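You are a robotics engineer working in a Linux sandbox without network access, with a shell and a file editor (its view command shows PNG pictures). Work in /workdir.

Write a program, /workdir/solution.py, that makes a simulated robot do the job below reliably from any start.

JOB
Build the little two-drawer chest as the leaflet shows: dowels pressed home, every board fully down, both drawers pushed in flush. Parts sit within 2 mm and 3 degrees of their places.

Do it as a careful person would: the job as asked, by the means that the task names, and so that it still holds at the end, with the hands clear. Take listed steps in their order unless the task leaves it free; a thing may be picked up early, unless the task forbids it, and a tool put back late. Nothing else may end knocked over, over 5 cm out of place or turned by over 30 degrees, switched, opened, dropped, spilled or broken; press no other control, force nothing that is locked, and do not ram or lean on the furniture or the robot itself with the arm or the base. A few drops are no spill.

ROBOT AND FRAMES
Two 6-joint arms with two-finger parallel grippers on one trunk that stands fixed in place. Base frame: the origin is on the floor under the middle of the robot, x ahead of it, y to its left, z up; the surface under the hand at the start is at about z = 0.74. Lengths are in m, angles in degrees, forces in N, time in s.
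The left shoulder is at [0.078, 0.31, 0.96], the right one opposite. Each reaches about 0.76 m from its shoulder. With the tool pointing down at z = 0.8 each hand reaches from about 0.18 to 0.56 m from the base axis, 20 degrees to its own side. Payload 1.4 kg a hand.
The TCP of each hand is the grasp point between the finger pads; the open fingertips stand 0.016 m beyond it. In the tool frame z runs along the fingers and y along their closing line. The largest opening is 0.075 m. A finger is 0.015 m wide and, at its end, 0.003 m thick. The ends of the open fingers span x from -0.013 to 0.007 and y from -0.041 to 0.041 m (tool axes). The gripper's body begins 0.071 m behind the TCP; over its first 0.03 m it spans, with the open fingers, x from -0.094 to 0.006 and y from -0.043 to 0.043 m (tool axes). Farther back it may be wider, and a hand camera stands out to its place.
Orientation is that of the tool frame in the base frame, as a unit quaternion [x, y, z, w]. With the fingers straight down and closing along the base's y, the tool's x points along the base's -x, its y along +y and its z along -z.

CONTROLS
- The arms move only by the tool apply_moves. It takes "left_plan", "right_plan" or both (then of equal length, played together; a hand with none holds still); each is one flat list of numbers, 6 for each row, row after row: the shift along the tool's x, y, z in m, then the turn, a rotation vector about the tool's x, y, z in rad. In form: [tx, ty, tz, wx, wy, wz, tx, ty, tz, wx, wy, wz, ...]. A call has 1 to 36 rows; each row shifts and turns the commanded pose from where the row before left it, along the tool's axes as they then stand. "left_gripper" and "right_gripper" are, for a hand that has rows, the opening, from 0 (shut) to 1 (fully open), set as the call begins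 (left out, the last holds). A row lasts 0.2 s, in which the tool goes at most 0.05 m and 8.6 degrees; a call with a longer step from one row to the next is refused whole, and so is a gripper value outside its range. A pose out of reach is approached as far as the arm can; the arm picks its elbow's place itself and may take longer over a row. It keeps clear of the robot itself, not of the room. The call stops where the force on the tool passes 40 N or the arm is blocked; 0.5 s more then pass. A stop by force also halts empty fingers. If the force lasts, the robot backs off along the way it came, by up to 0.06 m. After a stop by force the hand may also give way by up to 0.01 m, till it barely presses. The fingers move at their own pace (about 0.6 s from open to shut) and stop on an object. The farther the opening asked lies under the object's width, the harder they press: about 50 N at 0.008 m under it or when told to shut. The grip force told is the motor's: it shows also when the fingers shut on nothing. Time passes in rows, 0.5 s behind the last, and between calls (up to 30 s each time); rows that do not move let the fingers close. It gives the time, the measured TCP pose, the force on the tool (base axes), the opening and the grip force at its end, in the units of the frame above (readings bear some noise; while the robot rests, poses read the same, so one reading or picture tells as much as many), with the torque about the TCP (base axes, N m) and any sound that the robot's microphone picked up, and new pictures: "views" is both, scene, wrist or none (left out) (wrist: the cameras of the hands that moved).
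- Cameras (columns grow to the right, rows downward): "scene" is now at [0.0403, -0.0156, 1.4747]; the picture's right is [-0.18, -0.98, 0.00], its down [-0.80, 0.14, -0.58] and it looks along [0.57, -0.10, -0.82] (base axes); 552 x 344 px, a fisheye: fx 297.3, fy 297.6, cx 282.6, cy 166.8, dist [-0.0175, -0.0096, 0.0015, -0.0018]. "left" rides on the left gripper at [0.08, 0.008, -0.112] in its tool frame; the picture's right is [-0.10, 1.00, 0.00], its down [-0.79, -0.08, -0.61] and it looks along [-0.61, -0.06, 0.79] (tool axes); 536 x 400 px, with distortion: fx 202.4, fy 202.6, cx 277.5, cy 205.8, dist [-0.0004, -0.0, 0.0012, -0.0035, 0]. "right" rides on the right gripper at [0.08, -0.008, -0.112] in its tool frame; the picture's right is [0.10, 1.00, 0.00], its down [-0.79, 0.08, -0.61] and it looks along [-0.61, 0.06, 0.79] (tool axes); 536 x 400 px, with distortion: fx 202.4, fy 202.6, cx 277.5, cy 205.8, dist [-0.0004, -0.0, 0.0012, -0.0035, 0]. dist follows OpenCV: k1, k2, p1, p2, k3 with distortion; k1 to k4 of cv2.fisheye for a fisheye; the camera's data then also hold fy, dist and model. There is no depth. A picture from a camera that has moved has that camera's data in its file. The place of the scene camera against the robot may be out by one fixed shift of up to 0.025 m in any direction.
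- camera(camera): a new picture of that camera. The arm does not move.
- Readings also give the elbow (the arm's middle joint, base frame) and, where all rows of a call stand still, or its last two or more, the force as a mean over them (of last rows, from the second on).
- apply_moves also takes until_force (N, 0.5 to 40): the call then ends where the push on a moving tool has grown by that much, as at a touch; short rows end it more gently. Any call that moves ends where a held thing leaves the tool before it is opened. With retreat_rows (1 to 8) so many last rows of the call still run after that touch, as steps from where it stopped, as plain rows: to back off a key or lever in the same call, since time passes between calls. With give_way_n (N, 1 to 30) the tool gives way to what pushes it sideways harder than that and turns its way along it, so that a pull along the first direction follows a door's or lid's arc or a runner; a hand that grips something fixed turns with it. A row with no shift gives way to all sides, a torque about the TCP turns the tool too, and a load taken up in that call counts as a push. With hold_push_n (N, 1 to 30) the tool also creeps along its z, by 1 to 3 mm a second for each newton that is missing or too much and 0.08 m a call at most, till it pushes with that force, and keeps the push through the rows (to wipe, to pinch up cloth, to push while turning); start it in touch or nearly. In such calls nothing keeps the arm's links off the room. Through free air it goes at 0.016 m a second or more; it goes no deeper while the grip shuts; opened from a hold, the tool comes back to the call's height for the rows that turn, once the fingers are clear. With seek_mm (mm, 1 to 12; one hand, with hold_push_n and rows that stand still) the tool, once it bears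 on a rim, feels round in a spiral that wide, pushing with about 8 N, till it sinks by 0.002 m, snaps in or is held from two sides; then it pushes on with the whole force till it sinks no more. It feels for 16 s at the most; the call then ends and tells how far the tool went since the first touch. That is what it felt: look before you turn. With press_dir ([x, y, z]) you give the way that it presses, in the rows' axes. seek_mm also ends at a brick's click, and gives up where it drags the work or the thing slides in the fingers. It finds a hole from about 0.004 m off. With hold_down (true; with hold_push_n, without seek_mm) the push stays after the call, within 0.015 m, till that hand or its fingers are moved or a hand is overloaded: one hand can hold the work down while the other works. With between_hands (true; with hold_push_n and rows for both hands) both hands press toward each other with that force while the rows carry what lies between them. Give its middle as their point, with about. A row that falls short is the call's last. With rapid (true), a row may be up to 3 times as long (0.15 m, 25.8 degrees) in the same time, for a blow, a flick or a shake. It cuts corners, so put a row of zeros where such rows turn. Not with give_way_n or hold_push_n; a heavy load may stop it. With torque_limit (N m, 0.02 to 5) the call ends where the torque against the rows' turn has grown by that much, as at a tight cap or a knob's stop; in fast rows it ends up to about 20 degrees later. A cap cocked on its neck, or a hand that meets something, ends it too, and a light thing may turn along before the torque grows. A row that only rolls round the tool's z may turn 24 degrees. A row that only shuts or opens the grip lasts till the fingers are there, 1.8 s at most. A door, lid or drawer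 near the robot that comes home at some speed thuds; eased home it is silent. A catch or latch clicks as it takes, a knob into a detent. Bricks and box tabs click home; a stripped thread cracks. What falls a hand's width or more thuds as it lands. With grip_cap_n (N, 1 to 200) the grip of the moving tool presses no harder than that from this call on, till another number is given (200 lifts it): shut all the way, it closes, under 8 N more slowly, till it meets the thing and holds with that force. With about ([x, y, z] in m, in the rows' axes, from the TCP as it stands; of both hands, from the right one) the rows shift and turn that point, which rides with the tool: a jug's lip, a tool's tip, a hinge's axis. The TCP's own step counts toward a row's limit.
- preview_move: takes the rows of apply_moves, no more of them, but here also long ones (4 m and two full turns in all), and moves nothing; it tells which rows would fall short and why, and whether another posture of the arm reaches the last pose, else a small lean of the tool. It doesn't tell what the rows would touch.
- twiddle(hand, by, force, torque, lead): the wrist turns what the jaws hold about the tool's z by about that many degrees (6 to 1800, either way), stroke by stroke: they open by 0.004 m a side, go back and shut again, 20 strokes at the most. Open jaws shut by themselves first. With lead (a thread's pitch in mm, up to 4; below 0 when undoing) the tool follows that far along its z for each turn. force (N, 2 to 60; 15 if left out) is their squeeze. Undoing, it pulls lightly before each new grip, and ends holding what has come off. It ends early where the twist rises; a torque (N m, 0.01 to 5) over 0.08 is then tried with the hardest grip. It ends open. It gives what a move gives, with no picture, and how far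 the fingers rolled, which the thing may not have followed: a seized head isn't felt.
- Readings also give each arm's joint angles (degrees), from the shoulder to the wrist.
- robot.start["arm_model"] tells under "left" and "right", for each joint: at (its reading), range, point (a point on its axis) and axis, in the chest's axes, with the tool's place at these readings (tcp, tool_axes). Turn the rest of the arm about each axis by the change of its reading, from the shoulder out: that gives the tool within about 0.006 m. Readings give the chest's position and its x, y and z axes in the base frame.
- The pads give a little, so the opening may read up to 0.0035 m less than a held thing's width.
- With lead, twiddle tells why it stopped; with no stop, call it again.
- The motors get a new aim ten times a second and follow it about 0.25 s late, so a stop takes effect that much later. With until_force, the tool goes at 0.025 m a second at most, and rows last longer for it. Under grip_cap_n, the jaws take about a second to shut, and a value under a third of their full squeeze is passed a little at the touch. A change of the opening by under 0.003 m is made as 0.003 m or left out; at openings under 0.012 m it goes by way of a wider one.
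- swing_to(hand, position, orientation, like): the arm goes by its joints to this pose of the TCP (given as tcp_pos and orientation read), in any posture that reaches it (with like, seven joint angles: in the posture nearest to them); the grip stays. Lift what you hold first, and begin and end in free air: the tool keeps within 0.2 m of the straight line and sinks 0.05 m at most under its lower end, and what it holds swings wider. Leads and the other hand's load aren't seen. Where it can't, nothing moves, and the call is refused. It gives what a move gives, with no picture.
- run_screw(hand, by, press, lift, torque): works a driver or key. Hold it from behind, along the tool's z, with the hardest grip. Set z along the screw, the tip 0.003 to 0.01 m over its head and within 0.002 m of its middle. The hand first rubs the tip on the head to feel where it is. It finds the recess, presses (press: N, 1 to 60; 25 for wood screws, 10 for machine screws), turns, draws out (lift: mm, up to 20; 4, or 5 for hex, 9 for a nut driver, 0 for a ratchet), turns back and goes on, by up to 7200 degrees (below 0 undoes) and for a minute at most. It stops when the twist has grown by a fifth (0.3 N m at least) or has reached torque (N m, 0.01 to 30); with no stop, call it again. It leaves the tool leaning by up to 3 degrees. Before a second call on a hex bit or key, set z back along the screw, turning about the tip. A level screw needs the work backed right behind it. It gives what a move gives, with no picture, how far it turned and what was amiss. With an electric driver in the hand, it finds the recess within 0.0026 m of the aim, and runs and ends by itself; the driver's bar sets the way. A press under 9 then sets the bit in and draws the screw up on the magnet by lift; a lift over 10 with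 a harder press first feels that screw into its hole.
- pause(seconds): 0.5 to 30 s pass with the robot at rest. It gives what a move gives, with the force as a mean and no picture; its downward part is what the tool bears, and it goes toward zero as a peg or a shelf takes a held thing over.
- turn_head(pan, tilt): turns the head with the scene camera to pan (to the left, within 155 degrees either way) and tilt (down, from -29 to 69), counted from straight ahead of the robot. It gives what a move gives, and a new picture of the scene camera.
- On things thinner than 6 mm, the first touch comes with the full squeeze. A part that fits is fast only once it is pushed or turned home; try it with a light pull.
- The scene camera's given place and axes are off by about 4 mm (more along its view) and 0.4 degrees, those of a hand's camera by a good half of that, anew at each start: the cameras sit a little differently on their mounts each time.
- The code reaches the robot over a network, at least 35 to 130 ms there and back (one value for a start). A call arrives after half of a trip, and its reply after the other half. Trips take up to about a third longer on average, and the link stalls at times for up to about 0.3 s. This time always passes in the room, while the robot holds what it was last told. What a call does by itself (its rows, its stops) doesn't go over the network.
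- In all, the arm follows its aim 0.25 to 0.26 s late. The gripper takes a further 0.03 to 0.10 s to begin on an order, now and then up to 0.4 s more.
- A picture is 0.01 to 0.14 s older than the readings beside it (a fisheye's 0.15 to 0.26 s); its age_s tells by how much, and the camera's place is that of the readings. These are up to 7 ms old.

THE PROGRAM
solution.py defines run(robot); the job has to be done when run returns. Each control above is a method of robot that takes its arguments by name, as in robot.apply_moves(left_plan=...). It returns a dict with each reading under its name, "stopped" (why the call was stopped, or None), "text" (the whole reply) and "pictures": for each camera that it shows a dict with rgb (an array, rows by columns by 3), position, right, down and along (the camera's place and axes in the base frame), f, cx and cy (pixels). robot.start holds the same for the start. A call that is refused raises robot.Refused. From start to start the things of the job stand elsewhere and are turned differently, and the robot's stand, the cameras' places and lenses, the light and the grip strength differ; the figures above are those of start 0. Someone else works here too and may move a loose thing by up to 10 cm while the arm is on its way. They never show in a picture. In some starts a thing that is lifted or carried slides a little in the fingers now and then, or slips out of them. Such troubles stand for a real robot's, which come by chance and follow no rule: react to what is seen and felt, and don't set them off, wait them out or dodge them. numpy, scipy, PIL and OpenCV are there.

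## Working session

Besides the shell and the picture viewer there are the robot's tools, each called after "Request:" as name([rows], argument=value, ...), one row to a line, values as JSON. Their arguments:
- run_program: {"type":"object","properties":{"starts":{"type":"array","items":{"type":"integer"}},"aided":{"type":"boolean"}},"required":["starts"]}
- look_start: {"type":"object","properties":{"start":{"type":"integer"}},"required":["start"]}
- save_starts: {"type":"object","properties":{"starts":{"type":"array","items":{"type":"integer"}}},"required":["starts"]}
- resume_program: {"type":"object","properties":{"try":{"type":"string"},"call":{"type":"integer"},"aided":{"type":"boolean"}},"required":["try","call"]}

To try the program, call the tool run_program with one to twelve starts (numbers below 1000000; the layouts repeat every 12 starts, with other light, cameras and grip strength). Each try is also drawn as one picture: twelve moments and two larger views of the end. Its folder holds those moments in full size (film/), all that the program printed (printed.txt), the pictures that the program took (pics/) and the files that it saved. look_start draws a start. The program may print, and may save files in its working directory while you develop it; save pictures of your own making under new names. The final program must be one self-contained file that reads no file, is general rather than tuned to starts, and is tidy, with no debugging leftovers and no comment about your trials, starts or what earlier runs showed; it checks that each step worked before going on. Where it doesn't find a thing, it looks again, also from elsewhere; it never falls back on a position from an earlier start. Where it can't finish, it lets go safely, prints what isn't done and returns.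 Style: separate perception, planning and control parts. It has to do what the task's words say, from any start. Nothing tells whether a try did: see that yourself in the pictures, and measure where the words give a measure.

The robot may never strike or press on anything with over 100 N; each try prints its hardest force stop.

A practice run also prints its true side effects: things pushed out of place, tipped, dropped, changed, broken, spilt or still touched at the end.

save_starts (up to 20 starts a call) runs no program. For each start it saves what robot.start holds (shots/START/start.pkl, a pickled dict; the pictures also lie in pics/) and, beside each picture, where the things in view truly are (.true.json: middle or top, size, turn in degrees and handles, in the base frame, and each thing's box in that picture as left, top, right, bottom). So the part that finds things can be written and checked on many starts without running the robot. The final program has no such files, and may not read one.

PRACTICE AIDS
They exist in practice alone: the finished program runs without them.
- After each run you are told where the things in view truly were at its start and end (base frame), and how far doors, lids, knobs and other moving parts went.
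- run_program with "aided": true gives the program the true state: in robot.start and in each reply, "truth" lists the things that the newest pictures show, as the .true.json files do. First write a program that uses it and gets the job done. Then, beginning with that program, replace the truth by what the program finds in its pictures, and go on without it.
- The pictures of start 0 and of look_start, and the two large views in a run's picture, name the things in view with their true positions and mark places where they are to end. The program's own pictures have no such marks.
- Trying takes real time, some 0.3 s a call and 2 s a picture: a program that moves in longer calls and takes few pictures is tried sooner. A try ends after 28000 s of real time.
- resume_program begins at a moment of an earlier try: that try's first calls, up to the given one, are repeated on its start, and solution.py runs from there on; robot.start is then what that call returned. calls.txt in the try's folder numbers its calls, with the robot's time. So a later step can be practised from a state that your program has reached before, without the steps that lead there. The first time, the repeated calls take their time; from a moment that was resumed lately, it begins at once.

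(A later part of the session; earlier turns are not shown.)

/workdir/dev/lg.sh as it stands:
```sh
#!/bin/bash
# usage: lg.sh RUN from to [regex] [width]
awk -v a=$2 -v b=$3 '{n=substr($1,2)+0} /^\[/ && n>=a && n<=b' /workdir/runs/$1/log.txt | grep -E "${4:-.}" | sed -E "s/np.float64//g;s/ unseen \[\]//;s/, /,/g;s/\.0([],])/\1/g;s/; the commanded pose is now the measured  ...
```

```bash
cd /workdir; cat src/i_control.py src/j_survey.py
```

```text
# ======================================================================================
# Control: moving the soft arms, gripping, pressing and looking
# ======================================================================================

def rows_along(hand, joints):
    tools = [forward(q, hand) for q in joints]
    return np.array([step_between(a, b) for a, b in zip(tools, tools[1:])])


def paced(paths, steps):
    """Joint angles, row by row, along the hands' paths: with given row lengths, starting and ending gently."""
    moves = np.array([rows_along(hand, path) for hand, path in paths.items()])
    sizes = np.maximum(np.linalg.norm(moves[..., :3], axis=2), np.linalg.norm(moves[..., 3:], axis=2) / 3.2).max(axis=0)
    run = np.r_[0, np.cumsum(sizes / steps + 1e-9)]
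    for count in itertools.count(1):
        speeds = np.minimum(1, np.minimum(np.arange(1, count + 1) / 2, np.arange(count, 0, -1) / 3))
        if speeds.sum() >= run[-1]:
            break
    marks = np.r_[0, np.cumsum(speeds), speeds.sum()] * run[-1] / speeds.sum()
    return {hand: np.array([np.interp(marks, run, column) for column in path.T]).T for hand, path in paths.items()}


def parked(hand):
    """Joint angles that keep a hand out of the way and out of the scene camera's view."""
    side = 1 if hand == 'left' else -1
    return backward(pose([0.28, side * 0.53, 0.97], tool_axes(side * 20 * DEG, 15 * DEG)), hand)


class Rig:
    """Works the robot, and keeps the world and the calibration in step with it."""

    def __init__(self, robot, world):
        self.robot, self.world = robot, world
        self.arms = {hand: Arm(hand, robot.start) for hand in HANDS}
        lenses = {hand: Picture(robot.start['pictures'][hand], hand) for hand in HANDS}
        self.cal = Calibration({hand: inverse(forward(arm.q, hand)) @ lenses[hand].given for hand, arm in self.arms.items()})
        self.plan = Planner(world, self.cal, self.arms, lenses)
        self.tool = self.plan.tool
        self.onlooker, self.snaps = None, 0

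    def call(self, name, **arguments):
        try:
            reply = getattr(self.robot, name)(**arguments)
        except self.robot.Refused as refusal:
            raise Trouble(f'{name} was refused: {refusal}')
        for hand, arm in self.arms.items():
            if hand + '_tcp_pos' in reply:
                moved = arm.read(reply)
                if moved > 0.15 * DEG:
                    self.cal.travelled(hand, moved)
        if reply.get('stopped'):
            self.forget_command(*HANDS)
        self.snaps += 'snap' in str(reply.get('heard'))
        self.carry()
        return reply

    def carry(self):
        for part in self.world.parts():
            if part.hand:
                part.pose = self.tool(part.hand) @ part.grip

    def send(self, joints, opening=None, **options):
        """One call of rows through the joint angles of one or both hands; raises Trouble if they do not all run."""
        for hand, path in joints.items():
            options[hand + '_plan'] = rows_along(hand, path).ravel().tolist()
            if opening is not None:
                options[hand + '_gripper'] = float(np.clip(opening / FULL_OPENING, 0, 1))
            self.arms[hand].command = path[-1]
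        try:
            reply = self.call('apply_moves', **options)
            fault = reply['stopped'] or next((key for key in reply if 'hand out of reach' in key), None)
            if fault:
                raise Trouble(fault)
        except Trouble:
            self.forget_command(*HANDS)
            raise
        return reply

    def hold_still(self, *hands, rows=1, **options):
        return self.send({hand: [self.arms[hand].command] * (rows + 1) for hand in hands}, **options)

    def forget_command(self, *hands):
        for arm in map(self.arms.get, hands):
            arm.command, arm.command_known, arm.sag = arm.q, False, np.zeros(6)

    def follow(self, paths, steps, opening=None):
        joints = paced({hand: np.vstack([self.arms[hand].command, path]) for hand, path in paths.items()}, steps)
        for first in range(0, min(map(len, joints.values())) - 1, 36):
            self.send({hand: path[first:first + 37] for hand, path in joints.items()}, opening)

    def regain_command(self, hand):
        """Puts the command where the arm is, after a call that has left it unknown."""
        arm = self.arms[hand]
        if not arm.command_known:
            tool, arm.command = forward(arm.q, hand), arm.q
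            with contextlib.suppress(Trouble):
                self.call('swing_to', hand=hand, position=tool[:3, 3].tolist(),
                          orientation=Rotation.from_matrix(tool[:3, :3]).as_quat().tolist())
            arm.command_known = True

    def move(self, hand, goal, opening=None, wary=False):
        """Takes a hand to some joint angles by a free way, and tells if it got there; if wary, it stops before a tight spot."""
        arm, load = self.arms[hand], self.world.load(hand)
        if not np.all(np.isfinite(goal)):
            raise Trouble(f'the {hand} hand does not reach')
        self.onlooker = None if hand == self.onlooker else self.onlooker
        self.regain_command(hand)
        opening = None if load else opening
        path, clear = self.plan.route(hand, goal, max(arm.width, opening or 0))
        stop = np.flatnonzero(clear[:np.flatnonzero(clear < 0.011).max(initial=0)] > 0.015).max(initial=0)
        short = wary and stop > 6
        if short:
            path, clear = path[:stop + 1], clear[:stop + 1]
        steps = np.clip(1.2 * np.minimum(clear[1:], clear[:-1]), 0.008, 0.03 if load else 0.04)
        fade = np.clip(np.linspace(4, -4, len(path)), 0, 1)[:, None]
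        last = np.clip((path[-1] - path[max(-4, -len(path))]) / STICKING, -1, 1)
        path = path + fade * (arm.command - arm.q) + fade[::-1] * 0.8 * STICKING * last
        arm.sag = np.zeros(6)
        self.follow({hand: path[1:]}, steps, opening)
        if np.abs(arm.command - arm.q).max() > 2.2 * DEG:
            self.forget_command(hand)
        return not short

    def travel(self, hand, tool, opening=None):
        """Takes a hand to a pose, with a look before any tight spot."""
        if not self.move(hand, self.cal.joints(hand, tool), opening, wary=True):
            before = self.plan.space(hand).clearance(tool, self.arms[hand].width)
            self.look(hand)
            if self.plan.space(hand).clearance(tool, self.arms[hand].width) < min(before - 0.002, 0):
                raise Trouble(f'something is in the way of the {hand} hand')
            self.move(hand, self.cal.joints(hand, tool), opening)

    def go(self, hand, tool, opening=None):
        """Takes a hand to a pose, with the other one out of its way."""
        if self.plan.near(hand, tool):
            self.park(other(hand))
        self.travel(hand, tool, opening)

    def park(self, *hands):
        for hand in hands:
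            if np.abs(self.arms[hand].q - parked(hand)).max() > 5 * DEG:
                self.move(hand, parked(hand))

    def course(self, hand, goal, force=(0, 0, 0), point=TIP_MIDDLE):
        """Commands that move a hand straight to a pose, leading each joint by its friction and by a force to be added."""
        self.regain_command(hand)
        arm = self.arms[hand]
        start, shares = self.tool(hand) @ pose(point), np.linspace(0, 1, 9)
        tools = np.array([blend(start, goal @ pose(point), share) for share in shares]) @ pose(-point)
        path = self.cal.joints(hand, tools, arm.sense)
        way = path[-1] - path[0]
        path += self.cal.joints(hand, goal, np.where(np.abs(way) > 0.15 * DEG, np.sign(way), arm.sense)) - path[-1]
        if joint_room(path).min() < min(joint_room(arm.q), 0) - 6 * DEG:
            raise Trouble(f'the {hand} hand does not reach')
        moving = np.abs(way) > np.array([0.03, 0.03, 0.04, 0.06, 0.08, 0.25]) * DEG
        lead = arm.command - arm.q
        taut = (lead - arm.sag) * np.sign(way) > 0.5 * STICKING
        lead = np.where(moving & ~taut, arm.sag + STICKING * np.sign(way), lead)
        extra = jacobian(path[-1], hand, point)[:3].T @ self.cal.board()[:3, :3] @ force / STIFFNESS
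        path = path[1:] + lead + shares[1:, None] * extra
        path[-1] = np.where(moving, path[-1], arm.command + extra)
        return path

    def glide(self, hand, goal, step=0.008, **options):
        self.follow({hand: self.course(hand, goal, **options)}, step)

    def is_at(self, hand, goal, point, within, way, turn):
        """Whether a point of a hand is where the goal puts it; along a given way it may be further off."""
        error = apply(self.tool(hand), point) - apply(goal, point)
        askew = np.linalg.norm(step_between(self.tool(hand), goal)[3:])
        return np.linalg.norm(error - 0.6 * (error @ way) * way) < within and askew < turn

    def settle(self, hand, goal, point=TIP_MIDDLE, within=0.0008, tries=4, way=UP, turn=DEG):
        """Corrects a hand until it is at its goal, or has had so many tries."""
        for _ in range(tries):
            if self.is_at(hand, goal, point, within, way, turn):
                break
            self.glide(hand, goal, point=point)

    def relax(self, *hands):
        """Takes back the commands to where the arms are, so that they no longer push."""
        for hand in hands:
            self.regain_command(hand)
        self.follow({hand: [self.arms[hand].q] for hand in hands}, 0.015)
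        for hand in hands:
            self.arms[hand].sag = np.zeros(6)

    def rise(self, hand, height, step=0.01):
        """Lifts a hand straight up, or as nearly so as the arm can."""
        self.glide(hand, self.cal.tool(hand, self.plan.lifted(hand, self.arms[hand].q, height)), step)

    def press(self, hand, force):
        """Presses straight down for some seconds."""
        rows = {hand + '_plan': [0.0] * 6 * 20}
        try:
            self.call('apply_moves', hold_push_n=force, press_dir=(-self.tool(hand)[2, :3]).tolist(), **rows)
        finally:
            self.forget_command(hand)
            self.world.chest.stir(1)

    def set_fingers(self, hand, opening):
        self.hold_still(hand, opening=opening)
        return self.arms[hand].width

    def release(self, hand, opening):
        load = self.world.load(hand)
        if load:
            load.hand = load.errand = None
        self.set_fingers(hand, opening)
        self.world.chest.stir(0.5)

    def look(self, *hands):
        """Takes pictures, also with an onlooker's camera, and refines all by them; tells the pictures and the parts seen."""
        hands += (self.onlooker,) * (self.onlooker not in (None, *hands))
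        reply = self.hold_still(*hands, views='wrist')
        pictures = [Picture(reply['pictures'][hand], hand) for hand in hands]
        for picture in pictures:
            arm = self.arms[picture.hand]
            picture.pose, picture.cov, _ = self.cal.expect(arm.hand, arm.q, arm.sense)
        blockers = [self.world.room] + [self.plan.hand(hand) for hand in HANDS]
        tools = {hand: self.tool(hand) for hand in HANDS}
        parts = self.world.parts()
        seen = observe(pictures, parts, blockers)
        for picture in pictures:
            picture.blockers, picture.solids = blockers, Solids(parts + blockers[1:])
            tools[picture.hand] = picture.pose @ self.cal.fingers[picture.hand]
            if picture.sound:
                self.cal.learn(picture.hand, self.arms[picture.hand].q, self.arms[picture.hand].sense, picture)
        for part in seen:
            if part.hand:
                part.grip = inverse(tools[part.hand]) @ part.pose
        self.carry()
        return pictures, seen


# ======================================================================================
# The job: finding the board and the loose parts
# ======================================================================================

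BOARD_LEVEL = 0.749
DRAWER_AREA = (-0.185, 0.3, -0.37, 0.37)
DOWEL_AREA = (-0.2, 0.42, -0.42, 0.42)
OUT_OF_SIGHT = pose((0, 0, -1))
FALLING_ROOM = surface(np.array([-0.08, -0.06, 0.02]), np.array([0.08, 0.06, 0.06]), 0.03)
# Tool places (x, y toward the hand's side, z) and attitudes (swing, tilt, roll) for the first pictures.
FIRST_VIEWS = [(-0.03, 0.1, 0.2, 0, 15, 0), (0, 0.06, 0.17, 0, 25, 50), (-0.02, 0.12, 0.16, 0, 20, -50),
               (-0.05, 0.08, 0.15, 30, 25, 0), (-0.03, 0.12, 0.16, -25, 25, 0)]


class Survey:
    """Finds out where the board, the hands and the loose parts are."""

    def __init__(self, rig):
        self.rig, self.world, self.cal, self.plan = rig, rig.world, rig.cal, rig.plan

    def begin(self):
        self.rig.follow({hand: np.linspace(self.rig.arms[hand].q, parked(hand), 8)[1:] for hand in HANDS}, 0.04)
        self.overview()
        for hand in HANDS:
            self.calibrate(hand)

    def scene(self):
        """A scene picture that is fitted to the board, and the board's pose as this camera has it."""
        for pan, tilt in ((6, 55), (0, 50), (18, 58), (-10, 60)):
            picture = Picture(self.rig.call('turn_head', pan=pan, tilt=tilt)['pictures']['scene'])
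            rough = find_board(picture, BOARD_LEVEL)
            if rough is not None:
                picture.pose, picture.cov = inverse(rough) @ picture.given, spread(15, 15, 15, 0.8, 0.8, 0.8)
                known = [part for part in self.world.parts() if not part.lost and not part.hand]
                picture.blockers = [self.world.room]
                refine([picture], known, [], picture.blockers)
                if picture.sound:
                    board = picture.given @ inverse(picture.pose)
                    return picture, pose([*board[:2, 3], BOARD_LEVEL], rot_z(heading(board)))
        raise Trouble('the work board is not in sight')

    def overview(self):
        """Places the board and the drawers by the scene camera."""
        picture, board = self.scene()
        self.cal.set_board(board, 15 * MM, 1.2 * DEG)
        self.add_drawers(picture)

    def relocate(self):
        """Finds the parts that are no longer where they were: from near by, or else over the whole board."""
        self.rig.park(*HANDS)
        for part in self.world.lost():
            if part in self.world.uprights:
                self.find_upright(part)
            elif part not in self.world.drawers:
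                self.look_for(part)
        self.rig.park(*HANDS)
        picture = self.scene()[0]
        self.world.drawers = [drawer for drawer in self.world.drawers if drawer not in self.world.lost()]
        self.add_drawers(picture)
        for part in self.world.lost():
            if part in self.world.uprights or not self.recognise(picture, part, 0.5):
                raise Trouble(f'the {part.name} is nowhere to be seen')

    def find_upright(self, part):
        """Finds a lost upright, standing or fallen, from the scene camera and from three sides."""
        last, part.pose = part.pose, OUT_OF_SIGHT
        points = apply(pose(last[:3, 3] * [1, 1, 0], rot_z(heading(last))), FALLING_ROOM)
        try:
            self.rig.park(*HANDS)
            pictures = [self.scene()[0]]
            pictures[0].solids = Solids(self.world.parts())
            for _ in range(5):
                picture = self.look_at(points, np.ones(len(points)), 0.14, pictures) if len(pictures) < 4 else None
                pictures += [picture] if picture and picture.sound else []
        finally:
            part.pose = last
        place, share = pin_down(pictures, part, [self.world.room, *self.world.besides(part)])
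        if share > 0.6:
            part.pose, part.lost, part.fallen, part.base = place, False, place[2, 2] < np.cos(7 * DEG), None
            part.doubt(spread(1, 1, 1, 1, 1, 1), place @ pose(part.middle()))

    def look_for(self, part):
        """Looks from well above at the place that a lost part was taken from, and at the one where it was last."""
        for place in (part.taken_from, part.pose):
            part.pose, points = place, apply(place, part.shell(0.03))
            part.doubt(4 * RESTING)
            picture = self.look_at(points, np.ones(len(points)), floor=0.14)
            if not part.lost or picture and picture.sound and self.recognise(picture, part, 0.65):
                return

    def recognise(self, picture, part, share):
        """Tries a lost part in a picture at all places to which it may have gone or leant, and tells if it was found."""
        places = [shifted(part.pose, (x, y, 0)) for x, y in itertools.product(np.arange(-0.1, 0.11, 0.025), repeat=2)]
        places += [part.pose @ pose((x, 0, 0), rot_x(lean * DEG)) for x in (0, -0.015, 0.015) for lean in (-10, 10, -22, 22)]
        place = track_down(picture, part, self.world.besides(part), places, spread(10, 10, 3, 2, 2, 8), share)
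        if place is not None:
            part.pose, part.lost = place, False
            part.doubt(spread(3, 3, 3, 1, 1, 2))
        return place is not None

    def shift_board(self, board, shift, turn):
        self.world.room.pose = inverse(board) @ self.cal.board() @ self.world.room.pose
        self.cal.set_board(board, shift, turn)
        self.rig.carry()

    def add_drawers(self, picture):
        masks = []
        for _ in range(4):
            picture.solids, picture.free = Solids(self.world.parts() + masks), None
            place = spot_drawer(picture, DRAWER_AREA) if len(self.world.drawers) < 2 else None
            if place is None:
                break
            drawer = make_drawer(place)
            drawer.doubt(spread(5, 5, 2, 1.5, 1.5, 4))
            (self.world.drawers if confirm(picture, drawer, self.world.parts()) else masks).append(drawer)
            drawer.rest(0)
            drawer.stir(2)

    def calibrate(self, hand):
        side = 1 if hand == 'left' else -1
        sound, offsets = 0, []
        for x, y, z, swing, tilt, roll in FIRST_VIEWS:
            place = np.array([x, side * y, z])
            outward = unit((place - apply(inverse(self.cal.board()), SHOULDER[hand])) * [1, 1, 0])
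            R = tool_axes(np.arctan2(outward[1], outward[0]) - side * swing * DEG, tilt * DEG, roll * DEG)
            tools = np.array([pose(place - back * outward, R) for back in np.arange(0, 0.25, 0.01)])
            reachable = joint_room(self.cal.joints(hand, tools)) > 3 * DEG
            if reachable.any():
                self.rig.travel(hand, tools[reachable.argmax()], FULL_OPENING)
                picture = self.rig.look(hand)[0][0]
                sound += picture.sound
                offsets.append(spot_fingers(picture, self.rig.arms[hand].width, self.cal.fingers[hand]))
        self.rig.park(hand)
        offsets = [offset for offset in offsets if offset is not None]
        if sound < 3 or not offsets:
            raise Trouble(f'the {hand} camera does not make out the board and the fingers')
        self.cal.fingers[hand] = self.cal.fingers[hand] @ step_pose(np.median(offsets, axis=0))

    def look_at(self, points, weights, floor=0.0, taken=()):
        """Takes the picture that shows most of some weighted points, with the fingers over a floor; None if no hand can."""
        views = {hand: self.plan.view(hand, points, weights, floor, taken) for hand in HANDS}
        hand = max(HANDS, key=lambda hand: views[hand][1])
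        if views[hand][0] is None:
            return None
        self.rig.go(hand, views[hand][0])
        return self.rig.look(hand)[0][0]

    def watch(self, part, way):
        """Posts the free hand where its camera shows the chest and a held part on its way there."""
        hand = other(part.hand)
        tool = self.plan.vantage(hand, part, way)[0]
        if tool is not None:
            self.rig.travel(hand, tool)
            self.rig.onlooker = hand
        self.rig.look(part.hand)

    def inspect(self, part):
        """Measures how a part stands on the chest, and tells if it was seen."""
        views = {hand: self.plan.vantage(hand, part) for hand in HANDS}
        hand = min(HANDS, key=lambda hand: views[hand][1])
        if views[hand][0] is None:
            raise Trouble(f'no hand can look at the {part.name}')
        self.rig.go(hand, views[hand][0])
        part.stir(0.5)
        return part in self.rig.look(hand)[1]

    def under_top(self):
        """What a dowel can lie on if it has rolled under the loose top, and the area there."""
        top = self.world.top
        return self.plan.things([top]), np.repeat(top.pose[:2, 3], 2) + [-0.085, 0.085, -0.155, 0.155]

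    def update_dowels(self, picture, area=DOWEL_AREA):
        """Strikes out the loose dowels that a picture does not show where it should, and enters the new ones."""
        if not picture.sound:
            return
        counts = picture.counts
        for dowel in self.world.loose_dowels():
            looked, found = counts.get(dowel, (0, 0))
            buried = Solids(self.world.besides(dowel)).distance(dowel.pose[None, :3, 3]).min() < 0.001
            if buried or looked >= 10 and found < 0.45 * looked:
                self.world.dowels.remove(dowel)
        picture.solids, picture.free = Solids(self.world.parts() + picture.blockers[1:]), None
        for place in spot_dowels(picture, self.plan.things(), area) + spot_dowels(picture, *self.under_top()):
            dowel = make_dowel(place)
            dowel.doubt(spread(1, 1, 3, 3, 3, 1) if stands(dowel) else spread(2, 2, 0.4, 2, 2, 8))
            if confirm(picture, dowel, self.world.parts()) and stands_out(picture, dowel):
                axis, eye = apply(dowel.pose, [[0, 0, z] for z in (-0.008, 0, 0.008)]), picture.pose[:3, 3]
                twice = self.world.dowels and np.isfinite(Solids(self.world.dowels).cast(eye, axis - eye)[0]).any()
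                # Next to a drawer, wood counts as a dowel only if the drawer itself has been made out.
                walled = any(Solids([drawer]).distance(axis).min() < (0.002 if looked < 1.7 * found else 0.02)
                             for drawer, (looked, found) in counts.items() if drawer in self.world.drawers)
                before = axis + np.linspace(0, 0.03, 7)[:, None, None] * unit(eye - axis)
                fitted = Solids([self.world.chest.pegs()]).distance(before).min() < 0.005
                if not (twice or walled or fitted) and Solids(self.world.parts()).distance(axis).max() > 0.002:
                    self.world.dowels.append(dowel)

    def look_round(self, hand, place):
        """Looks for dowels round a place, from where a hand is, and tells if any has come or gone."""
        known = list(self.world.dowels)
        self.update_dowels(self.rig.look(hand)[0][0], np.repeat(place[:2, 3], 2) + [-0.07, 0.07, -0.07, 0.07])
        return self.world.dowels != known

    def still_there(self, dowel):
        """Takes another look at a loose dowel, and strikes it out unless it shows."""
        points = apply(dowel.pose, dowel.shell()) + 0.002 * UP
        picture = self.look_at(points, np.ones(len(points)))
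        if picture is not None and not stands_out(picture, dowel):
            self.world.dowels.remove(dowel)
        return dowel in self.world.dowels

    def find_dowels(self, wanted, near=None, views=12):
        """Looks round, first near the holder or a given point, until so many loose dowels are known."""
        layers = resting_places(self.plan.things(), DOWEL_AREA, 0.008), resting_places(*self.under_top(), 0.02)
        points = np.vstack([points[open_] for points, open_ in layers])
        middle = np.c_[np.clip(points[:, 0], -0.12, 0.3), np.full(len(points), HOLDER_Y * MM)] if near is None else near[:2]
        weights = np.exp(-np.linalg.norm(points[:, :2] - middle, axis=1) / 0.05) * np.where(points[:, 2] > 0.03, 0.1, 1)
        for _ in range(views):
            if len(self.world.loose_dowels()) >= wanted:
                break
            some = self.plan.random.choice(len(points), 700, p=weights / weights.sum())
            picture = self.look_at(points[some], np.ones(len(some)))
            weights[some] *= 0.1 if picture is None else 0.7
            if picture is not None:
                weights *= 1.02 - np.minimum(1, 1.5 * sight(picture, points)[1])
                self.update_dowels(picture)
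```

```bash
cd /workdir; cat src/z_job.py src/zz_run.py; grep -n "==" runs/045_start1019/log.txt | cut -c1-220 | head -60
```

```text
# ======================================================================================
# The job as a whole
# ======================================================================================

# Where the work board's middle is wanted, ahead of the robot; after the longest pull it still lies safely on the table.
DOWEL_DISTANCE, CARCASS_DISTANCE, LONGEST_PULL = 0.405, 0.35, 0.18


class Job:
    def __init__(self, robot):
        self.world = World()
        self.rig = Rig(robot, self.world)
        self.survey = Survey(self.rig)
        self.bench = Bench(self.survey)
        self.dowelling, self.carcass, self.drawers = Dowelling(self.bench), Carcass(self.bench), Drawers(self.bench)
        self.origin = None

    def persist(self, step, done, setbacks=6, rounds=12):
        """Repeats a step until it is done, and sets things straight after each trouble."""
        for _ in range(rounds):
            if done():
                return
            try:
                if self.world.lost():
                    self.survey.relocate()
                for part in self.world.parts():
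                    if part.hand and part.errand is not None:
                        self.bench.deliver(part)
                step()
            except MISHAPS as trouble:
                setbacks -= 1
                if setbacks < 0:
                    raise
                print('Trying again:', str(trouble).split(';')[0])
                self.recover()
        if not done():
            raise Trouble('the step makes no headway')

    def recover(self):
        """Frees the hands, the empty ones first, and finds out what has become of their loads."""
        if self.rig.onlooker:
            with contextlib.suppress(*MISHAPS):
                self.rig.park(self.rig.onlooker)
        for hand in sorted(HANDS, key=lambda hand: bool(self.world.load(hand))):
            arm, load = self.rig.arms[hand], self.world.load(hand)
            if load and arm.width < 0.001:
                self.write_off(load)
            with contextlib.suppress(*MISHAPS):
                self.rig.relax(hand)
                if not self.world.load(hand) and arm.gripping:
                    self.rig.set_fingers(hand, arm.width + 0.01)
                bulky = self.world.load(hand) not in (None, *self.world.dowels)
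                if not bulky and self.rig.plan.space(hand).clearance(self.rig.tool(hand), arm.width) < 0.01:
                    self.rig.glide(hand, self.rig.plan.withdrawal(hand))

    def write_off(self, load):
        """Notes that a part has fallen from the fingers."""
        load.hand = load.errand = None
        if load in self.world.dowels:
            self.world.dowels.remove(load)
        else:
            load.rest(self.rig.plan.landing_level(load))
            load.lost = True

    def next_stop(self, goal, least):
        """The pose nearest to a goal to which holds that score enough can slide the work board; None if that is hardly a move."""
        here = self.rig.cal.board()
        distance = np.linalg.norm((goal - here)[:2, 3])
        for length in np.arange(distance, 0.014, -0.006):
            place = blend(here, goal, length / distance)
            if all(self.rig.plan.handle(hand, inverse(here) @ place).score > least for hand in HANDS):
                return place
        return None

    def slide_board(self, goal, near):
        """Slides the work board toward a goal, with poor holds if the good ones do not bring it near, and tells if it is near."""
        for least in (-4, -12):
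            self.persist(lambda: self.bench.slide_board(self.next_stop(goal, least)),
                         lambda: self.next_stop(goal, least) is None, 3, 6)
            if np.linalg.norm((goal - self.rig.cal.board())[:2, 3]) < near:
                return True
        return False

    def draw_board_near(self, distance, near=0.07):
        """Pulls the work board toward the robot as far as that can be done; the work is tried wherever it ends."""
        self.origin = self.rig.cal.board() if self.origin is None else self.origin
        try:
            self.slide_board(shifted(self.origin, [-np.clip(self.origin[0, 3] - distance, 0, LONGEST_PULL), 0, 0]), near)
        except MISHAPS:
            self.recover()

    def set_dowels(self):
        self.draw_board_near(DOWEL_DISTANCE)
        self.persist(self.dowelling.advance, lambda: not self.dowelling.empty, 24, 100)

    def stand_uprights(self):
        self.draw_board_near(CARCASS_DISTANCE)
        for upright in self.world.uprights:
            self.persist(lambda: self.carcass.stand(upright), lambda: upright.home, 8, 24)

    def fit_back(self):
        self.draw_board_near(CARCASS_DISTANCE, 0.033)
        self.persist(self.carcass.fit_back, lambda: self.world.back.home)

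    def put_top_on(self):
        self.persist(self.carcass.cap, lambda: self.world.top.home)

    def slide_drawers_in(self):
        self.persist(self.drawers.advance, lambda: not self.drawers.empty, 8, 30)
        for drawer in self.drawers.sunken:
            # The knobs are within reach only when the board is further off.
            self.put_board_back()
            self.persist(lambda: self.drawers.close(drawer), lambda: drawer.home, 8, 20)

    def put_board_back(self):
        if self.origin is not None and not self.slide_board(self.origin, 0.025):
            raise Trouble('the hands find no hold on the work board')

    def leave_safely(self):
        """Gives up on the lost parts, and puts down whatever the hands still hold."""
        for part in self.world.lost():
            part.lost = part.edges = False
        for hand in HANDS:
            with contextlib.suppress(*MISHAPS):
                load = self.world.load(hand)
                if load in self.world.dowels:
                    self.dowelling.lay_out(load)
                elif load:
                    self.bench.set_down(load, load.taken_from)


def run(robot):
    job = Job(robot)
    steps = [('finding the parts', job.survey.begin), ('the dowels', job.set_dowels),
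             ('the partition and the sides', job.stand_uprights), ('the back', job.fit_back),
             ('the top', job.put_top_on), ('the drawers', job.slide_drawers_in)]
    for index, (_, step) in enumerate(steps):
        try:
            step()
        except MISHAPS as trouble:
            print(f'Stopped: {trouble}.  Not done:', ', '.join(name for name, _ in steps[index:]))
            job.leave_safely()
            break
    try:
        job.put_board_back()
    except MISHAPS as trouble:
        print(f'Stopped: {trouble}.  Not done: putting the work board back')
    with contextlib.suppress(*MISHAPS):
        job.rig.park(*HANDS)
38:[55 120s] == slid [413.2, -51.6] [413.0, -50.1] ([419.0, -50.0, 749.0], [0.0, 0.0, 0.0])
61:[87 172s] == slid [365.2, -51.6] [370.5, -52.4] ([377.0, -52.0, 749.0], [0.0, 0.0, 0.0])
63:[87 172s] == take partition ([-0.5, 185.1, 0.2], [0.1, -0.1, 0.1]) ([-6.0, 185.0, 42.0], 0.0, 0) left -0.6 [-11.5, 0.0, 70.0] [ 0.34  0.   -0.94]
71:[97 185s] == set_down partition ([84.2, 0.0, 17.3], [0.0, 0.0, -0.1])
78:[106 202s] == join partition ([-2.3, 1.7, 16.9], [-0.0, -0.0, -0.4]) ([76.0, 2.0, 59.0], 0.0, 0) ([84.8, 0.4, 0.4], [0.0, 0.0, 0.0]) ([85.0, 0.0, 8.0], 0.0, 0)
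79:[106 202s] == take right side ([-0.2, 232.4, 0.2], [0.0, -0.1, -0.1]) ([1.0, 232.0, 42.0], 0.0, 0) left -0.2 [-9.3, 0.0, 70.7] [ 0.21  0.   -0.98]
87:[117 218s] == set_down right side ([-109.9, -59.7, 40.0], [0.1, -0.1, -60.1])
94:[127 234s] == take right side ([-110.1, -58.3, 40.0], [-0.0, -0.0, -60.2]) ([-110.0, -58.0, 82.0], -60.0, 0) right -0.4 [-6.0, 0.0, 71.0] [ 0.  0. -1.]
104:[143 264s] == set_down right side ([84.6, -127.1, 17.4], [-0.0, -0.1, -0.1])
111:[154 282s] == join right side ([0.1, -127.6, 17.0], [0.1, 0.0, -0.4]) ([84.0, -127.0, 59.0], 0.0, 0) ([85.0, 0.5, 0.3], [-0.1, -0.1, -0.0]) ([85.0, 0.0, 8.0], 0.0, 0)
112:[154 282s] == take left side ([-0.0, 279.6, 0.3], [0.0, -0.2, -0.1]) ([1.0, 279.0, 42.0], 0.0, 0) left -0.2 [-9.3, 0.0, 70.7] [ 0.21  0.   -0.98]
120:[165 299s] == drop left side [-18.0, -1.0, 21.0, 7.0, 2.0, 11.0]
123:[168 305s] == relocate ['left side']
128:[177 329s] == found left side True ([-20.8, 301.4, 45.6], [-0.0, -0.0, -38.0], 38) ([-19.0, 301.0, 44.0], 0.0, 38)
129:[179 338s] == relocated [('drawer', ([-157.4, -265.2, -0.4], [0.0, -0.1, -48.0])), ('drawer', ([43.9, -303.8, 0.1], [-0.0, -0.1, -10.1])), ('top', ([-99.5, 0.5, 25.1], [-0.0, -0.2, 0.0]))]
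130:[179 338s] == salvage ('left', np.float64(-0.0), 44.7, 'tip', [0.2, 9.2, 56.1], [-0.0, 0.0, -1.0], [-0.0, -0.61, -0.79])
140:[197 378s] == picked ([-21.0, 320.0, 93.1], [0.0, 0.0, -35.0], 35) ([-20.0, 285.0, 54.0], -2.0, 14) tip [-0.6, 0.0, 57.0] [-0.01, -0.0, -1.0]
141:[197 378s] == relocate ['back']
143:[200 389s] == recognise back left False ([0.0, 322.0, 0.0], [0.0, 0.0, 0.0]) ([86.0, 238.0, 92.0], 138.0, 11)
145:[205 414s] == recognise back None False ([-0.6, 329.4, -0.2], [0.5, 0.0, -0.3]) ([-69.0, 578.0, 167.0], 110.0, 6)
147:[205 414s] == recover 
148:[208 419s] == relocate ['back']
151:[215 442s] == recognise back None False ([-0.6, 329.4, -0.2], [0.5, 0.0, -0.3]) ([-70.0, 579.0, 166.0], 110.0, 6)
153:[215 442s] == recover 
154:[218 448s] == relocate ['back']
156:[221 459s] == recognise back left False ([0.0, 322.0, 0.0], [0.0, 0.0, 0.0]) ([147.0, 287.0, 108.0], -9.0, 41)
158:[228 488s] == recognise back None False ([-0.6, 329.4, -0.2], [0.5, 0.0, -0.3]) ([-69.0, 578.0, 166.0], 109.0, 6)
160:[228 488s] == recover 
161:[231 493s] == relocate ['left side', 'back']
163:[234 502s] == recognise back left False ([0.0, 322.0, 0.0], [0.0, 0.0, 0.0]) ([-24.0, 242.0, 103.0], 90.0, 37)
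165:[238 519s] == recognise back None False ([-0.6, 329.4, -0.2], [0.5, 0.0, -0.3]) ([-70.0, 578.0, 166.0], 110.0, 5)
167:[238 519s] == recover 
168:[241 525s] == relocate ['left side', 'back']
171:[248 544s] == recognise back None False ([-0.6, 329.4, -0.2], [0.5, 0.0, -0.3]) ([-69.0, 577.0, 165.0], 110.0, 5)
173:[248 544s] == recover 
174:[251 549s] == relocate ['left side', 'back']
176:[254 558s] == recognise back left False ([0.0, 322.0, 0.0], [0.0, 0.0, 0.0]) ([45.0, 268.0, 109.0], 90.0, 42)
178:[256 564s] == recognise back left False ([-0.6, 329.4, -0.2], [0.5, 0.0, -0.3]) ([-99.0, 239.0, 93.0], 37.0, 13)
179:[258 572s] == recognise back None False ([-0.6, 329.4, -0.2], [0.5, 0.0, -0.3]) ([-70.0, 578.0, 165.0], 110.0, 5)
181:[258 572s] == recover 
182:[261 578s] == relocate ['left side', 'back']
184:[265 590s] == recognise back left False ([0.0, 322.0, 0.0], [0.0, 0.0, 0.0]) ([151.0, 303.0, 108.0], -9.0, 46)
186:[267 594s] == recognise back left False ([-0.6, 329.4, -0.2], [0.5, 0.0, -0.3]) ([74.0, 301.0, 124.0], -18.0, 43)
187:[270 607s] == recognise back None False ([-0.6, 329.4, -0.2], [0.5, 0.0, -0.3]) ([-69.0, 577.0, 166.0], 109.0, 6)
189:[270 607s] == recover 
190:[273 613s] == relocate ['left side', 'back']
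193:[281 638s] == recognise back None False ([-0.6, 329.4, -0.2], [0.5, 0.0, -0.3]) ([-72.0, 580.0, 164.0], 110.0, 5)
195:[281 638s] == recover 
196:[284 643s] == relocate ['left side', 'back']
199:[287 655s] == recognise back right False ([0.0, 322.0, 0.0], [0.0, 0.0, 0.0]) ([-73.0, 582.0, 164.0], 110.0, 5)
201:[289 660s] == recognise back right False ([-0.6, 329.4, -0.2], [0.5, 0.0, -0.3]) ([-73.0, 582.0, 163.0], 110.0, 5)
202:[291 671s] == recognise back None False ([-0.6, 329.4, -0.2], [0.5, 0.0, -0.3]) ([-73.0, 582.0, 163.0], 110.0, 5)
```

```bash
cd /workdir; dev/lg.sh 045_start1019 128 143 . 260; ls runs/045_start1019 runs/045_start1019/pics | head -60
```

```text
130 look r [(231,242)]
134 settle r [1.6,1.9,1.4]
135 look r [(230,240)]
137 settle r [0.9,0.6,-0]
138 look r [(221,231)]
139 settle r [1.1,0.3,-1.2]
140 look r [(211,223)]
141 fingers r 0.0 14.5 tip [-111.4,-53.1,93]
143 look r [(238,248)] ('held',(37,36),[-5.6,-0.4,69.6],[-0,0.01,-1])
143 == set_down right side ([84.6,-127.1,17.4],[-0,-0.1,-0.1])
runs/045_start1019:
calls.txt
dropped.ck
film
film.png
log.pkl
log.txt
ov
pics
printed.txt
solution.py

runs/045_start1019/pics:
000_left.json
000_left.png
000_right.json
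000_right.png
000_scene.json
000_scene.png
002_scene.json
002_scene.png
005_left.json
005_left.png
007_left.json
007_left.png
010_left.json
010_left.png
012_left.json
012_left.png
015_left.json
015_left.png
019_right.json
019_right.png
022_right.json
022_right.png
025_right.json
025_right.png
027_right.json
027_right.png
030_right.json
030_right.png
035_left.json
035_left.png
040_left.json
040_left.png
045_right.json
045_right.png
047_right.json
047_right.png
050_right.json
050_right.png
070_left.json
070_left.png
071_right.json
071_right.png
074_left.json
074_left.png
081_left.json
081_left.png
086_right.json
```

```bash
cd /workdir; sed -n 250,292p src/h_planner.py; cat dev/cr.py
```

```text
        low, high = [-0.15, -0.25, 0.04, -np.pi, -lean / 2, -lean], [0.15, 0.25, 0.16, np.pi, lean / 2, lean]
        draws = self.random.uniform(low, high, (12000 if lean else 4000, 6))
        places = np.array([pose(draw[:3], rot_z(draw[3]) @ rot_y(draw[4]) @ rot_x(draw[5])) for draw in draws])
        giving, taking, coming = (places @ tool for tool in (inverse(part.grip), choice.tool, raised(choice.tool, 0.05)))
        rooms = [joint_room(self.cal.joints(hand, tools))
                 for hand, tools in ((part.hand, giving), (choice.hand, taking), (choice.hand, coming))]
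        giver, taker = Space(self.things(), part), Space(self.things())
        free = [i for i in np.argsort(-np.min(rooms, axis=0))[:300] if min(room[i] for room in rooms) > 0
                and min(giver.clearance(giving[i], 0.01), taker.clearance(taking[i], 0.02)) > 0.02]
        if not free:
            raise Trouble(f'the hands find no place to pass the {part.name}')
        gaps = [self.between(part.hand, giving[i], [taking[i], coming[i]]) for i in free]
        return places[free[np.argmax(np.minimum(gaps, 0.005).round(3))]]

    def transfer(self, part, last_grips, goals, grips, stages):
        """The grip that takes a part through its goals or, if none does well, to a stage where it is taken anew."""
        direct = self.either(last_grips, [part.pose, *goals], [part])
        if direct.score > -2.5 or not stages:
            return direct, None

        def rough(ways, places):
            tools = np.array(places)[:, None] @ ways.tools
            return max((ways.merits + self.ease(hand, tools).sum(axis=0)).max() for hand in HANDS)

        def promise(stage):
            return rough(grips, [part.pose, stage]) + rough(last_grips, [stage, *goals])

        best = direct.score, direct, None
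        for stage in sorted(self.vacant(part, stages), key=promise, reverse=True)[:6]:
            first = self.either(grips, [part.pose, stage], [part])
            score = first.score / 3 + self.either(last_grips, [stage, *goals], [part]).score - 1.5
            best = max(best, (score, first, stage), key=lambda option: option[0])
        return best[1:]

    def search(self, make, low, high, rough, room, effort=1):
        """The best of a family of grips or strokes, by a random search that narrows round the good ones.

        Their poses are scored roughly at first, and the hopeful ones by the room that they leave, too.
        """
        settings, kept = self.random.uniform(low, high, (500 * effort ** 2, len(low))), []
        for width in [*np.repeat([0.1, 0.06, 0.04, 0.02], effort), 0]:
            tools, openings, tolerances, merits = (np.array(column) for column in zip(*map(make, settings)))
            scores = merits + rough(tools)
import sys,cv2,numpy as np
# usage: cr.py run cols scale name[:x,y,w,h]... : montage of overlays
run,cols,sc=sys.argv[1],int(sys.argv[2]),float(sys.argv[3]); ims=[]
import glob
for a in sys.argv[4:]:
    n,*c=a.split(':'); f=glob.glob(f'/workdir/runs/{run}/ov/{int(n.rstrip("lr")):04d}_{n[-1] if n[-1] in "lr" else "?"}.jpg')[0]; im=cv2.imread(f)
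    if c: x,y,w,h=map(int,c[0].split(',')); im=im[y:y+h,x:x+w]
    im=cv2.resize(im,None,fx=sc,fy=sc,interpolation=cv2.INTER_AREA); cv2.putText(im,n,(5,im.shape[0]-6),0,0.5,(0,255,255),1); ims.append(im)
H=max(i.shape[0] for i in ims);W=max(i.shape[1] for i in ims)
ims=[cv2.copyMakeBorder(i,0,H-i.shape[0],0,W-i.shape[1],0) for i in ims]
while len(ims)%cols: ims.append(np.zeros_like(ims[0]))
cv2.imwrite('/tmp/a.png',np.vstack([np.hstack(ims[r:r+cols]) for r in range(0,len(ims),cols)]))
```

```bash
cd /workdir; dev/lg.sh 045_start1019 179 200 . 260; ls runs/045_start1019/ov | tail -50 | tr '\n' ' '
```

```text
179 == relocated [('drawer',([-157.4,-265.2,-0.4],[0,-0.1,-48])),('drawer',([43.9,-303.8,0.1],[-0,-0.1,-10.1])),('top',([-99.5,0.5,25.1],[-0,-0.2,0]))]
179 == salvage ('left',(-0.0),44.7,'tip',[0.2,9.2,56.1],[-0,0,-1],[-0,-0.61,-0.79])
181 look l [(190,209)]
183 settle l [0.1,-0.7,-1.2]
184 look l [(201,220)]
188 settle l [-0,-0.2,-0.3]
189 look l [(195,218)]
192 settle l [-0.5,-0.6,-0]
193 look l [(211,230)]
194 fingers l 0.0 27.4 tip [-20.7,317.2,50.1]
197 look l [(168,227)] unseen [('left side',(31,15)),('back',(38,0))] ('held',(31,15),[-1.4,0,72.9],[0.01,0,-1])
197 == picked ([-21,320,93.1],[0,0,-35],35) ([-20,285,54],-2,14) tip [-0.6,0,57] [-0.01,-0,-1]
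197 == relocate ['back']
200 look l [(73,132)] unseen [('left side',(37,12)),('back',(36,3))] ('held',(37,12),[-1.4,0,72.9],[0.01,0,-1])
200 == recognise back left False ([0,322,0],[0,0,0]) ([86,238,92],138,11)
0094_l.jpg 0097_l.jpg 0100_l.jpg 0102_l.jpg 0106_l.jpg 0108_l.jpg 0112_l.jpg 0114_l.jpg 0117_l.jpg 0119_l.jpg 0123_l.jpg 0127_l.jpg 0130_r.jpg 0135_r.jpg 0138_r.jpg 0140_r.jpg 0143_r.jpg 0145_r.jpg 0150_r.jpg 0154_r.jpg 0156_l.jpg 0160_l.jpg 0162_l.jpg 0165_l.jpg 0173_l.jpg 0175_l.jpg 0177_l.jpg 0181_l.jpg 0184_l.jpg 0189_l.jpg 0193_l.jpg 0197_l.jpg 0200_l.jpg 0203_r.jpg 0211_r.jpg 0213_r.jpg 0221_l.jpg 0225_r.jpg 0234_l.jpg 0236_l.jpg 0244_l.jpg 0246_l.jpg 0254_l.jpg 0256_l.jpg 0265_l.jpg 0267_l.jpg 0276_r.jpg 0278_r.jpg 0287_r.jpg 0289_r.jpg 
```

```bash
cd /workdir; python3 dev/cr.py 045_start1019 3 0.6 173l 177l 181l 189l 193l 197l; cat dev/hooks.py | grep -n "salvage" 
```

```text
42:    wrap(Planner,'salvage',lambda s,c,p:say('== salvage',c and (c.hand,round(c.score,1),mm(c.opening),'tip',mm(apply(c.tool,TIP_MIDDLE)),c.tool[:3,2].round(2).tolist(),(p.pose@c.tool)[:3,2].round(2).tolist())))
```

View /tmp/a.png

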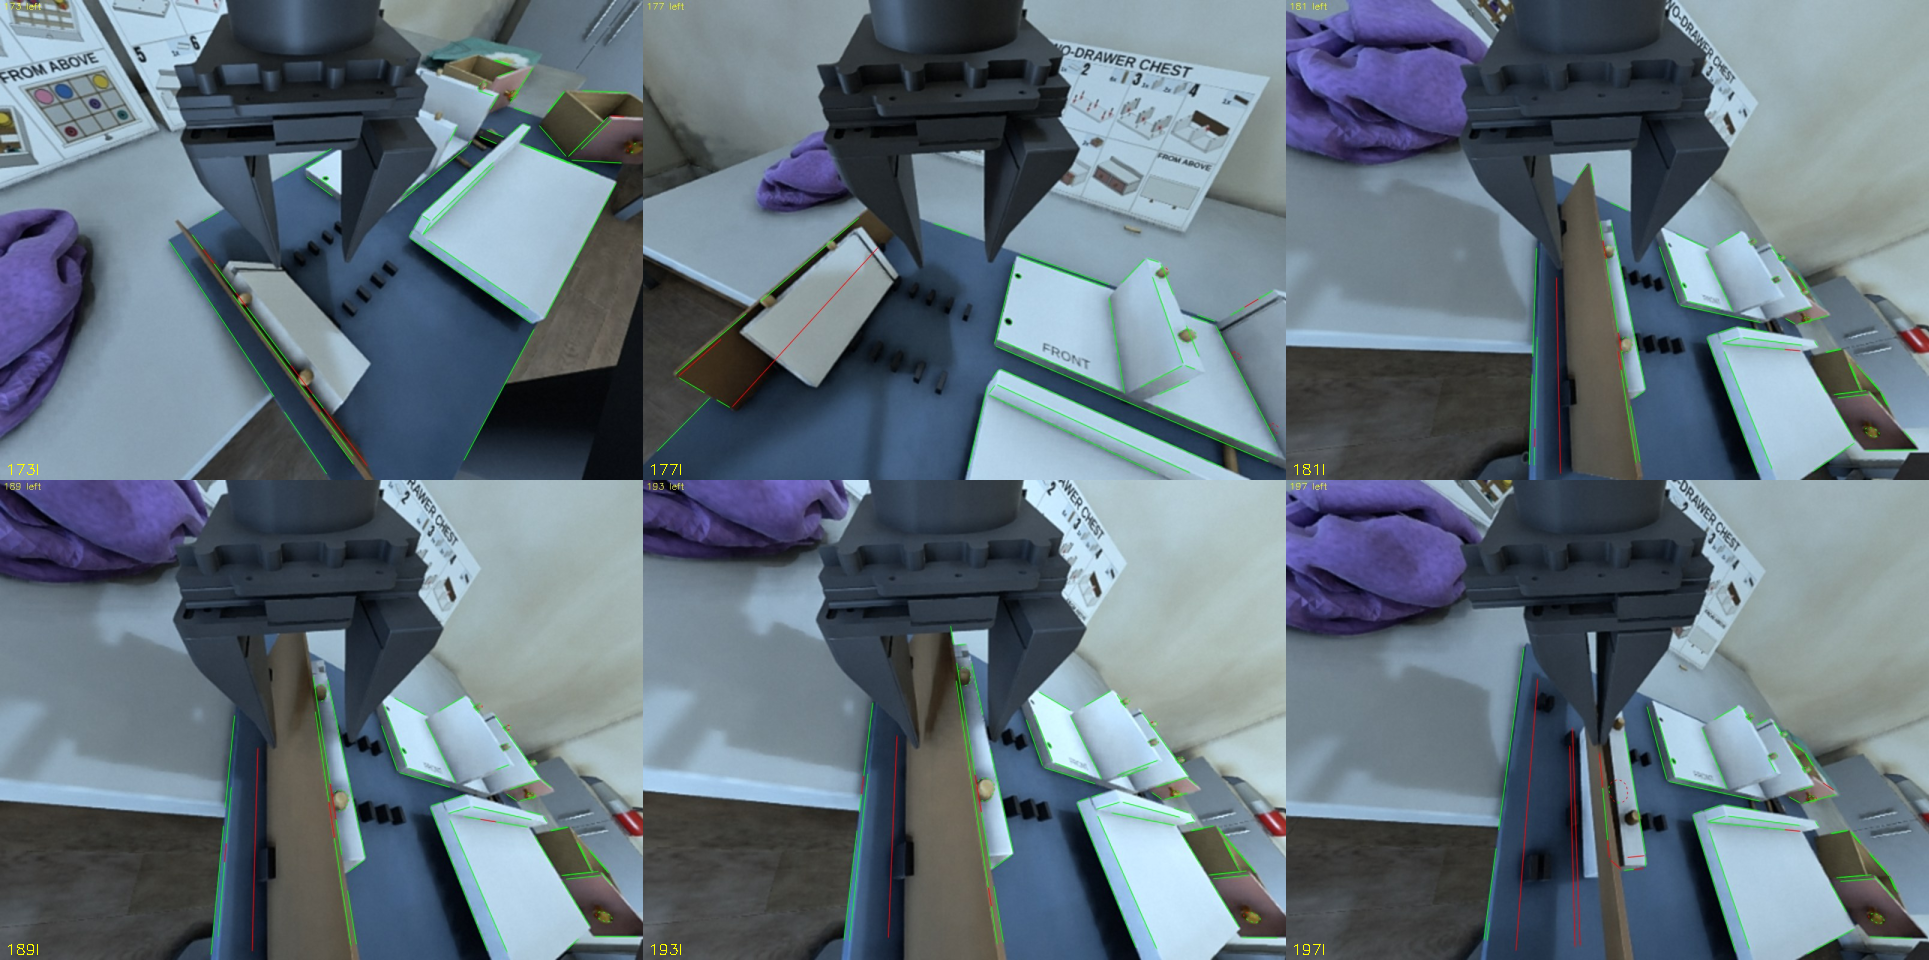

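```bash
cd /workdir; grep -n "==" runs/045_start1018/log.txt | cut -c1-260 | sed -n '3,60p' | sed 's/np.float64//'; cat runs/045_start1018/printed.txt | head -30
```

```text
44:[57 129s] == relocated [('drawer', ([139.1, -283.9, -0.0], [-0.4, 4.1, -13.7])), ('drawer', ([-98.4, -223.2, 0.0], [0.0, 0.0, -66.8])), ('top', ([-100.8, 0.1, 25.1], [-0.1, -0.0, -0.1]))]
66:[87 184s] == slid [350.0, -49.2] [356.9, -48.4] ([366.0, -50.0, 749.0], [0.0, 0.0, 0.0])
68:[87 184s] == take partition ([-0.4, 185.0, 0.2], [0.0, -0.1, -0.0]) ([-6.0, 185.0, 42.0], 0.0, 0) left -0.6 [-21.8, 0.0, 70.7] [ 0.21  0.   -0.98]
76:[96 196s] == set_down partition ([84.8, 0.1, 17.2], [0.0, -0.1, -0.0])
83:[105 214s] == join partition ([-2.0, -0.3, 16.9], [-0.0, 0.1, -0.3]) ([77.0, 0.0, 59.0], 0.0, 0) ([85.1, 0.1, 0.4], [0.0, -0.1, 0.1]) ([85.0, 0.0, 8.0], 0.0, 0)
84:[105 214s] == take right side ([-0.4, 231.9, 0.3], [0.0, -0.1, 0.1]) ([0.0, 232.0, 42.0], 0.0, 0) left -0.5 [-6.0, 0.0, 71.0] [ 0.  0. -1.]
92:[116 229s] == set_down right side ([-110.2, -60.1, 40.3], [-0.1, 0.0, -60.0])
99:[124 244s] == take right side ([-108.9, -63.2, 40.2], [0.0, 0.0, -60.5]) ([-108.0, -63.0, 82.0], -60.0, 0) right -0.5 [-6.0, 0.0, 71.0] [ 0.  0. -1.]
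107:[135 269s] == set_down right side ([85.0, -127.4, 17.5], [-0.0, -0.0, 0.1])
114:[143 282s] == join right side ([-1.5, -125.7, 17.4], [-0.1, 0.1, -0.3]) ([85.0, -125.0, 59.0], 0.0, 0) ([85.4, -0.5, 0.3], [0.1, -0.0, 0.2]) ([85.0, 0.0, 8.0], 0.0, 0)
115:[143 282s] == take left side ([-0.5, 279.2, 0.5], [-0.0, -0.2, 0.1]) ([0.0, 279.0, 42.0], 0.0, 0) left -0.2 [-9.3, 0.0, 70.7] [ 0.21  0.   -0.98]
123:[153 298s] == drop left side [28.0, -35.0, 51.0, -17.0, -3.0, 2.0]
126:[156 304s] == relocate ['left side']
131:[167 354s] == found left side True ([29.8, 285.1, 31.6], [-0.0, -0.0, -68.0], 68) ([30.0, 285.0, 30.0], 0.0, 68)
132:[169 366s] == relocated [('drawer', ([153.0, -280.0, 0.7], [-0.7, 4.7, -18.2])), ('drawer', ([-98.2, -223.6, -0.1], [-0.1, -0.2, -66.0])), ('top', ([-100.2, -0.1, 25.2], [-0.1, -0.1, -0.1]))]
133:[169 366s] == salvage <<run_path>.Choice object at 0x7f7c6d21ca50>
134:[169 366s] == shove ('left', (-0.5), [-47.2, 280.4, 26.6], [10.8, 280.4, 26.6], [0.48, 0.13, -0.87])
137:[180 394s] == relocate ['left side', 'back']
141:[188 418s] == found left side True ([82.8, 285.1, 30.0], [-1.0, 5.0, -69.0], 69) ([84.0, 285.0, 28.0], 11.0, 69)
144:[192 429s] == relocated [('drawer', ([153.0, -280.0, 0.7], [-0.7, 4.7, -18.2])), ('drawer', ([-98.0, -223.6, -0.2], [-0.1, -0.2, -66.1])), ('top', ([-100.1, -0.1, 25.2], [-0.1, -0.1, 0.0]))]
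145:[192 429s] == salvage <<run_path>.Choice object at 0x7f7c6d21e850>
146:[192 429s] == shove ('left', (1.1), [3.7, 280.1, 32.0], [46.7, 279.8, 32.0], [0.5, 0.0, -0.87])
150:[203 456s] == relocate ['left side']
154:[211 480s] == found left side True ([113.2, 268.0, 18.0], [-19.0, 6.0, -88.0], 88) ([114.0, 268.0, 16.0], 55.0, 88)
155:[213 489s] == relocated [('drawer', ([153.0, -280.0, 0.7], [-0.7, 4.7, -18.2])), ('drawer', ([-98.1, -223.6, -0.1], [-0.1, -0.2, -66.2])), ('top', ([-99.9, 0.4, 25.2], [-0.1, -0.1, 0.0]))]
156:[213 489s] == salvage ('left', (-3.3), 18.2, 'tip', [30.3, 6.8, 83.0], [0.05, 1.0, -0.08], [-0.07, -0.02, -1.0])
166:[227 516s] == picked ([117.2, 268.4, 74.6], [-20.0, 6.0, -87.0], 87) ([117.0, 268.0, 73.0], 46.0, 87) tip [30.6, 6.9, 83.5] [0.05, 1.0, -0.08]
167:[227 516s] == pass_on ([61.1, -35.2, 155.9], [43.9, 38.1, -141.3]) left side right 0 [-42.5, 0.0, 71.0] [ 0.  0. -1.]
178:[239 542s] == recover 
179:[241 545s] == set_down left side ([-110.2, -59.6, 40.3], [0.1, -0.2, -134.9])
181:[241 545s] == recover 
182:[243 548s] == set_down left side ([-110.2, -59.6, 40.3], [0.1, -0.2, -134.9])
184:[243 548s] == recover 
185:[245 550s] == set_down left side ([-110.2, -59.6, 40.3], [0.1, -0.2, -134.9])
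187:[245 550s] == recover 
188:[247 552s] == set_down left side ([-110.2, -59.6, 40.3], [0.1, -0.2, -134.9])
190:[247 552s] == recover 
191:[249 555s] == set_down left side ([-110.2, -59.6, 40.3], [0.1, -0.2, -134.9])
193:[249 555s] == recover 
194:[251 558s] == set_down left side ([-110.2, -59.6, 40.3], [0.1, -0.2, -134.9])
196:[251 558s] == recover 
197:[254 562s] == set_down left side ([-110.2, -59.6, 40.3], [0.1, -0.2, -134.9])
204:[263 583s] == stands ([-109.8, -59.5, 82.8], [-135.0, 0.0, 0.0], 0) ([-109.0, -59.0, 82.0], 225.0, 0)
Trying again: the left hand finds no free way
Trying again: the left hand finds no free way
Trying again: the left hand finds no free way
Trying again: the left hand finds no free way
Trying again: the left hand finds no free way
Trying again: the left hand finds no free way
Trying again: the left hand finds no free way
STANDS left side ([-109.0, -59.0, 82.0], 225.0, 0)
trial 263 583; calls 263 t 583.2 cpu 62
```

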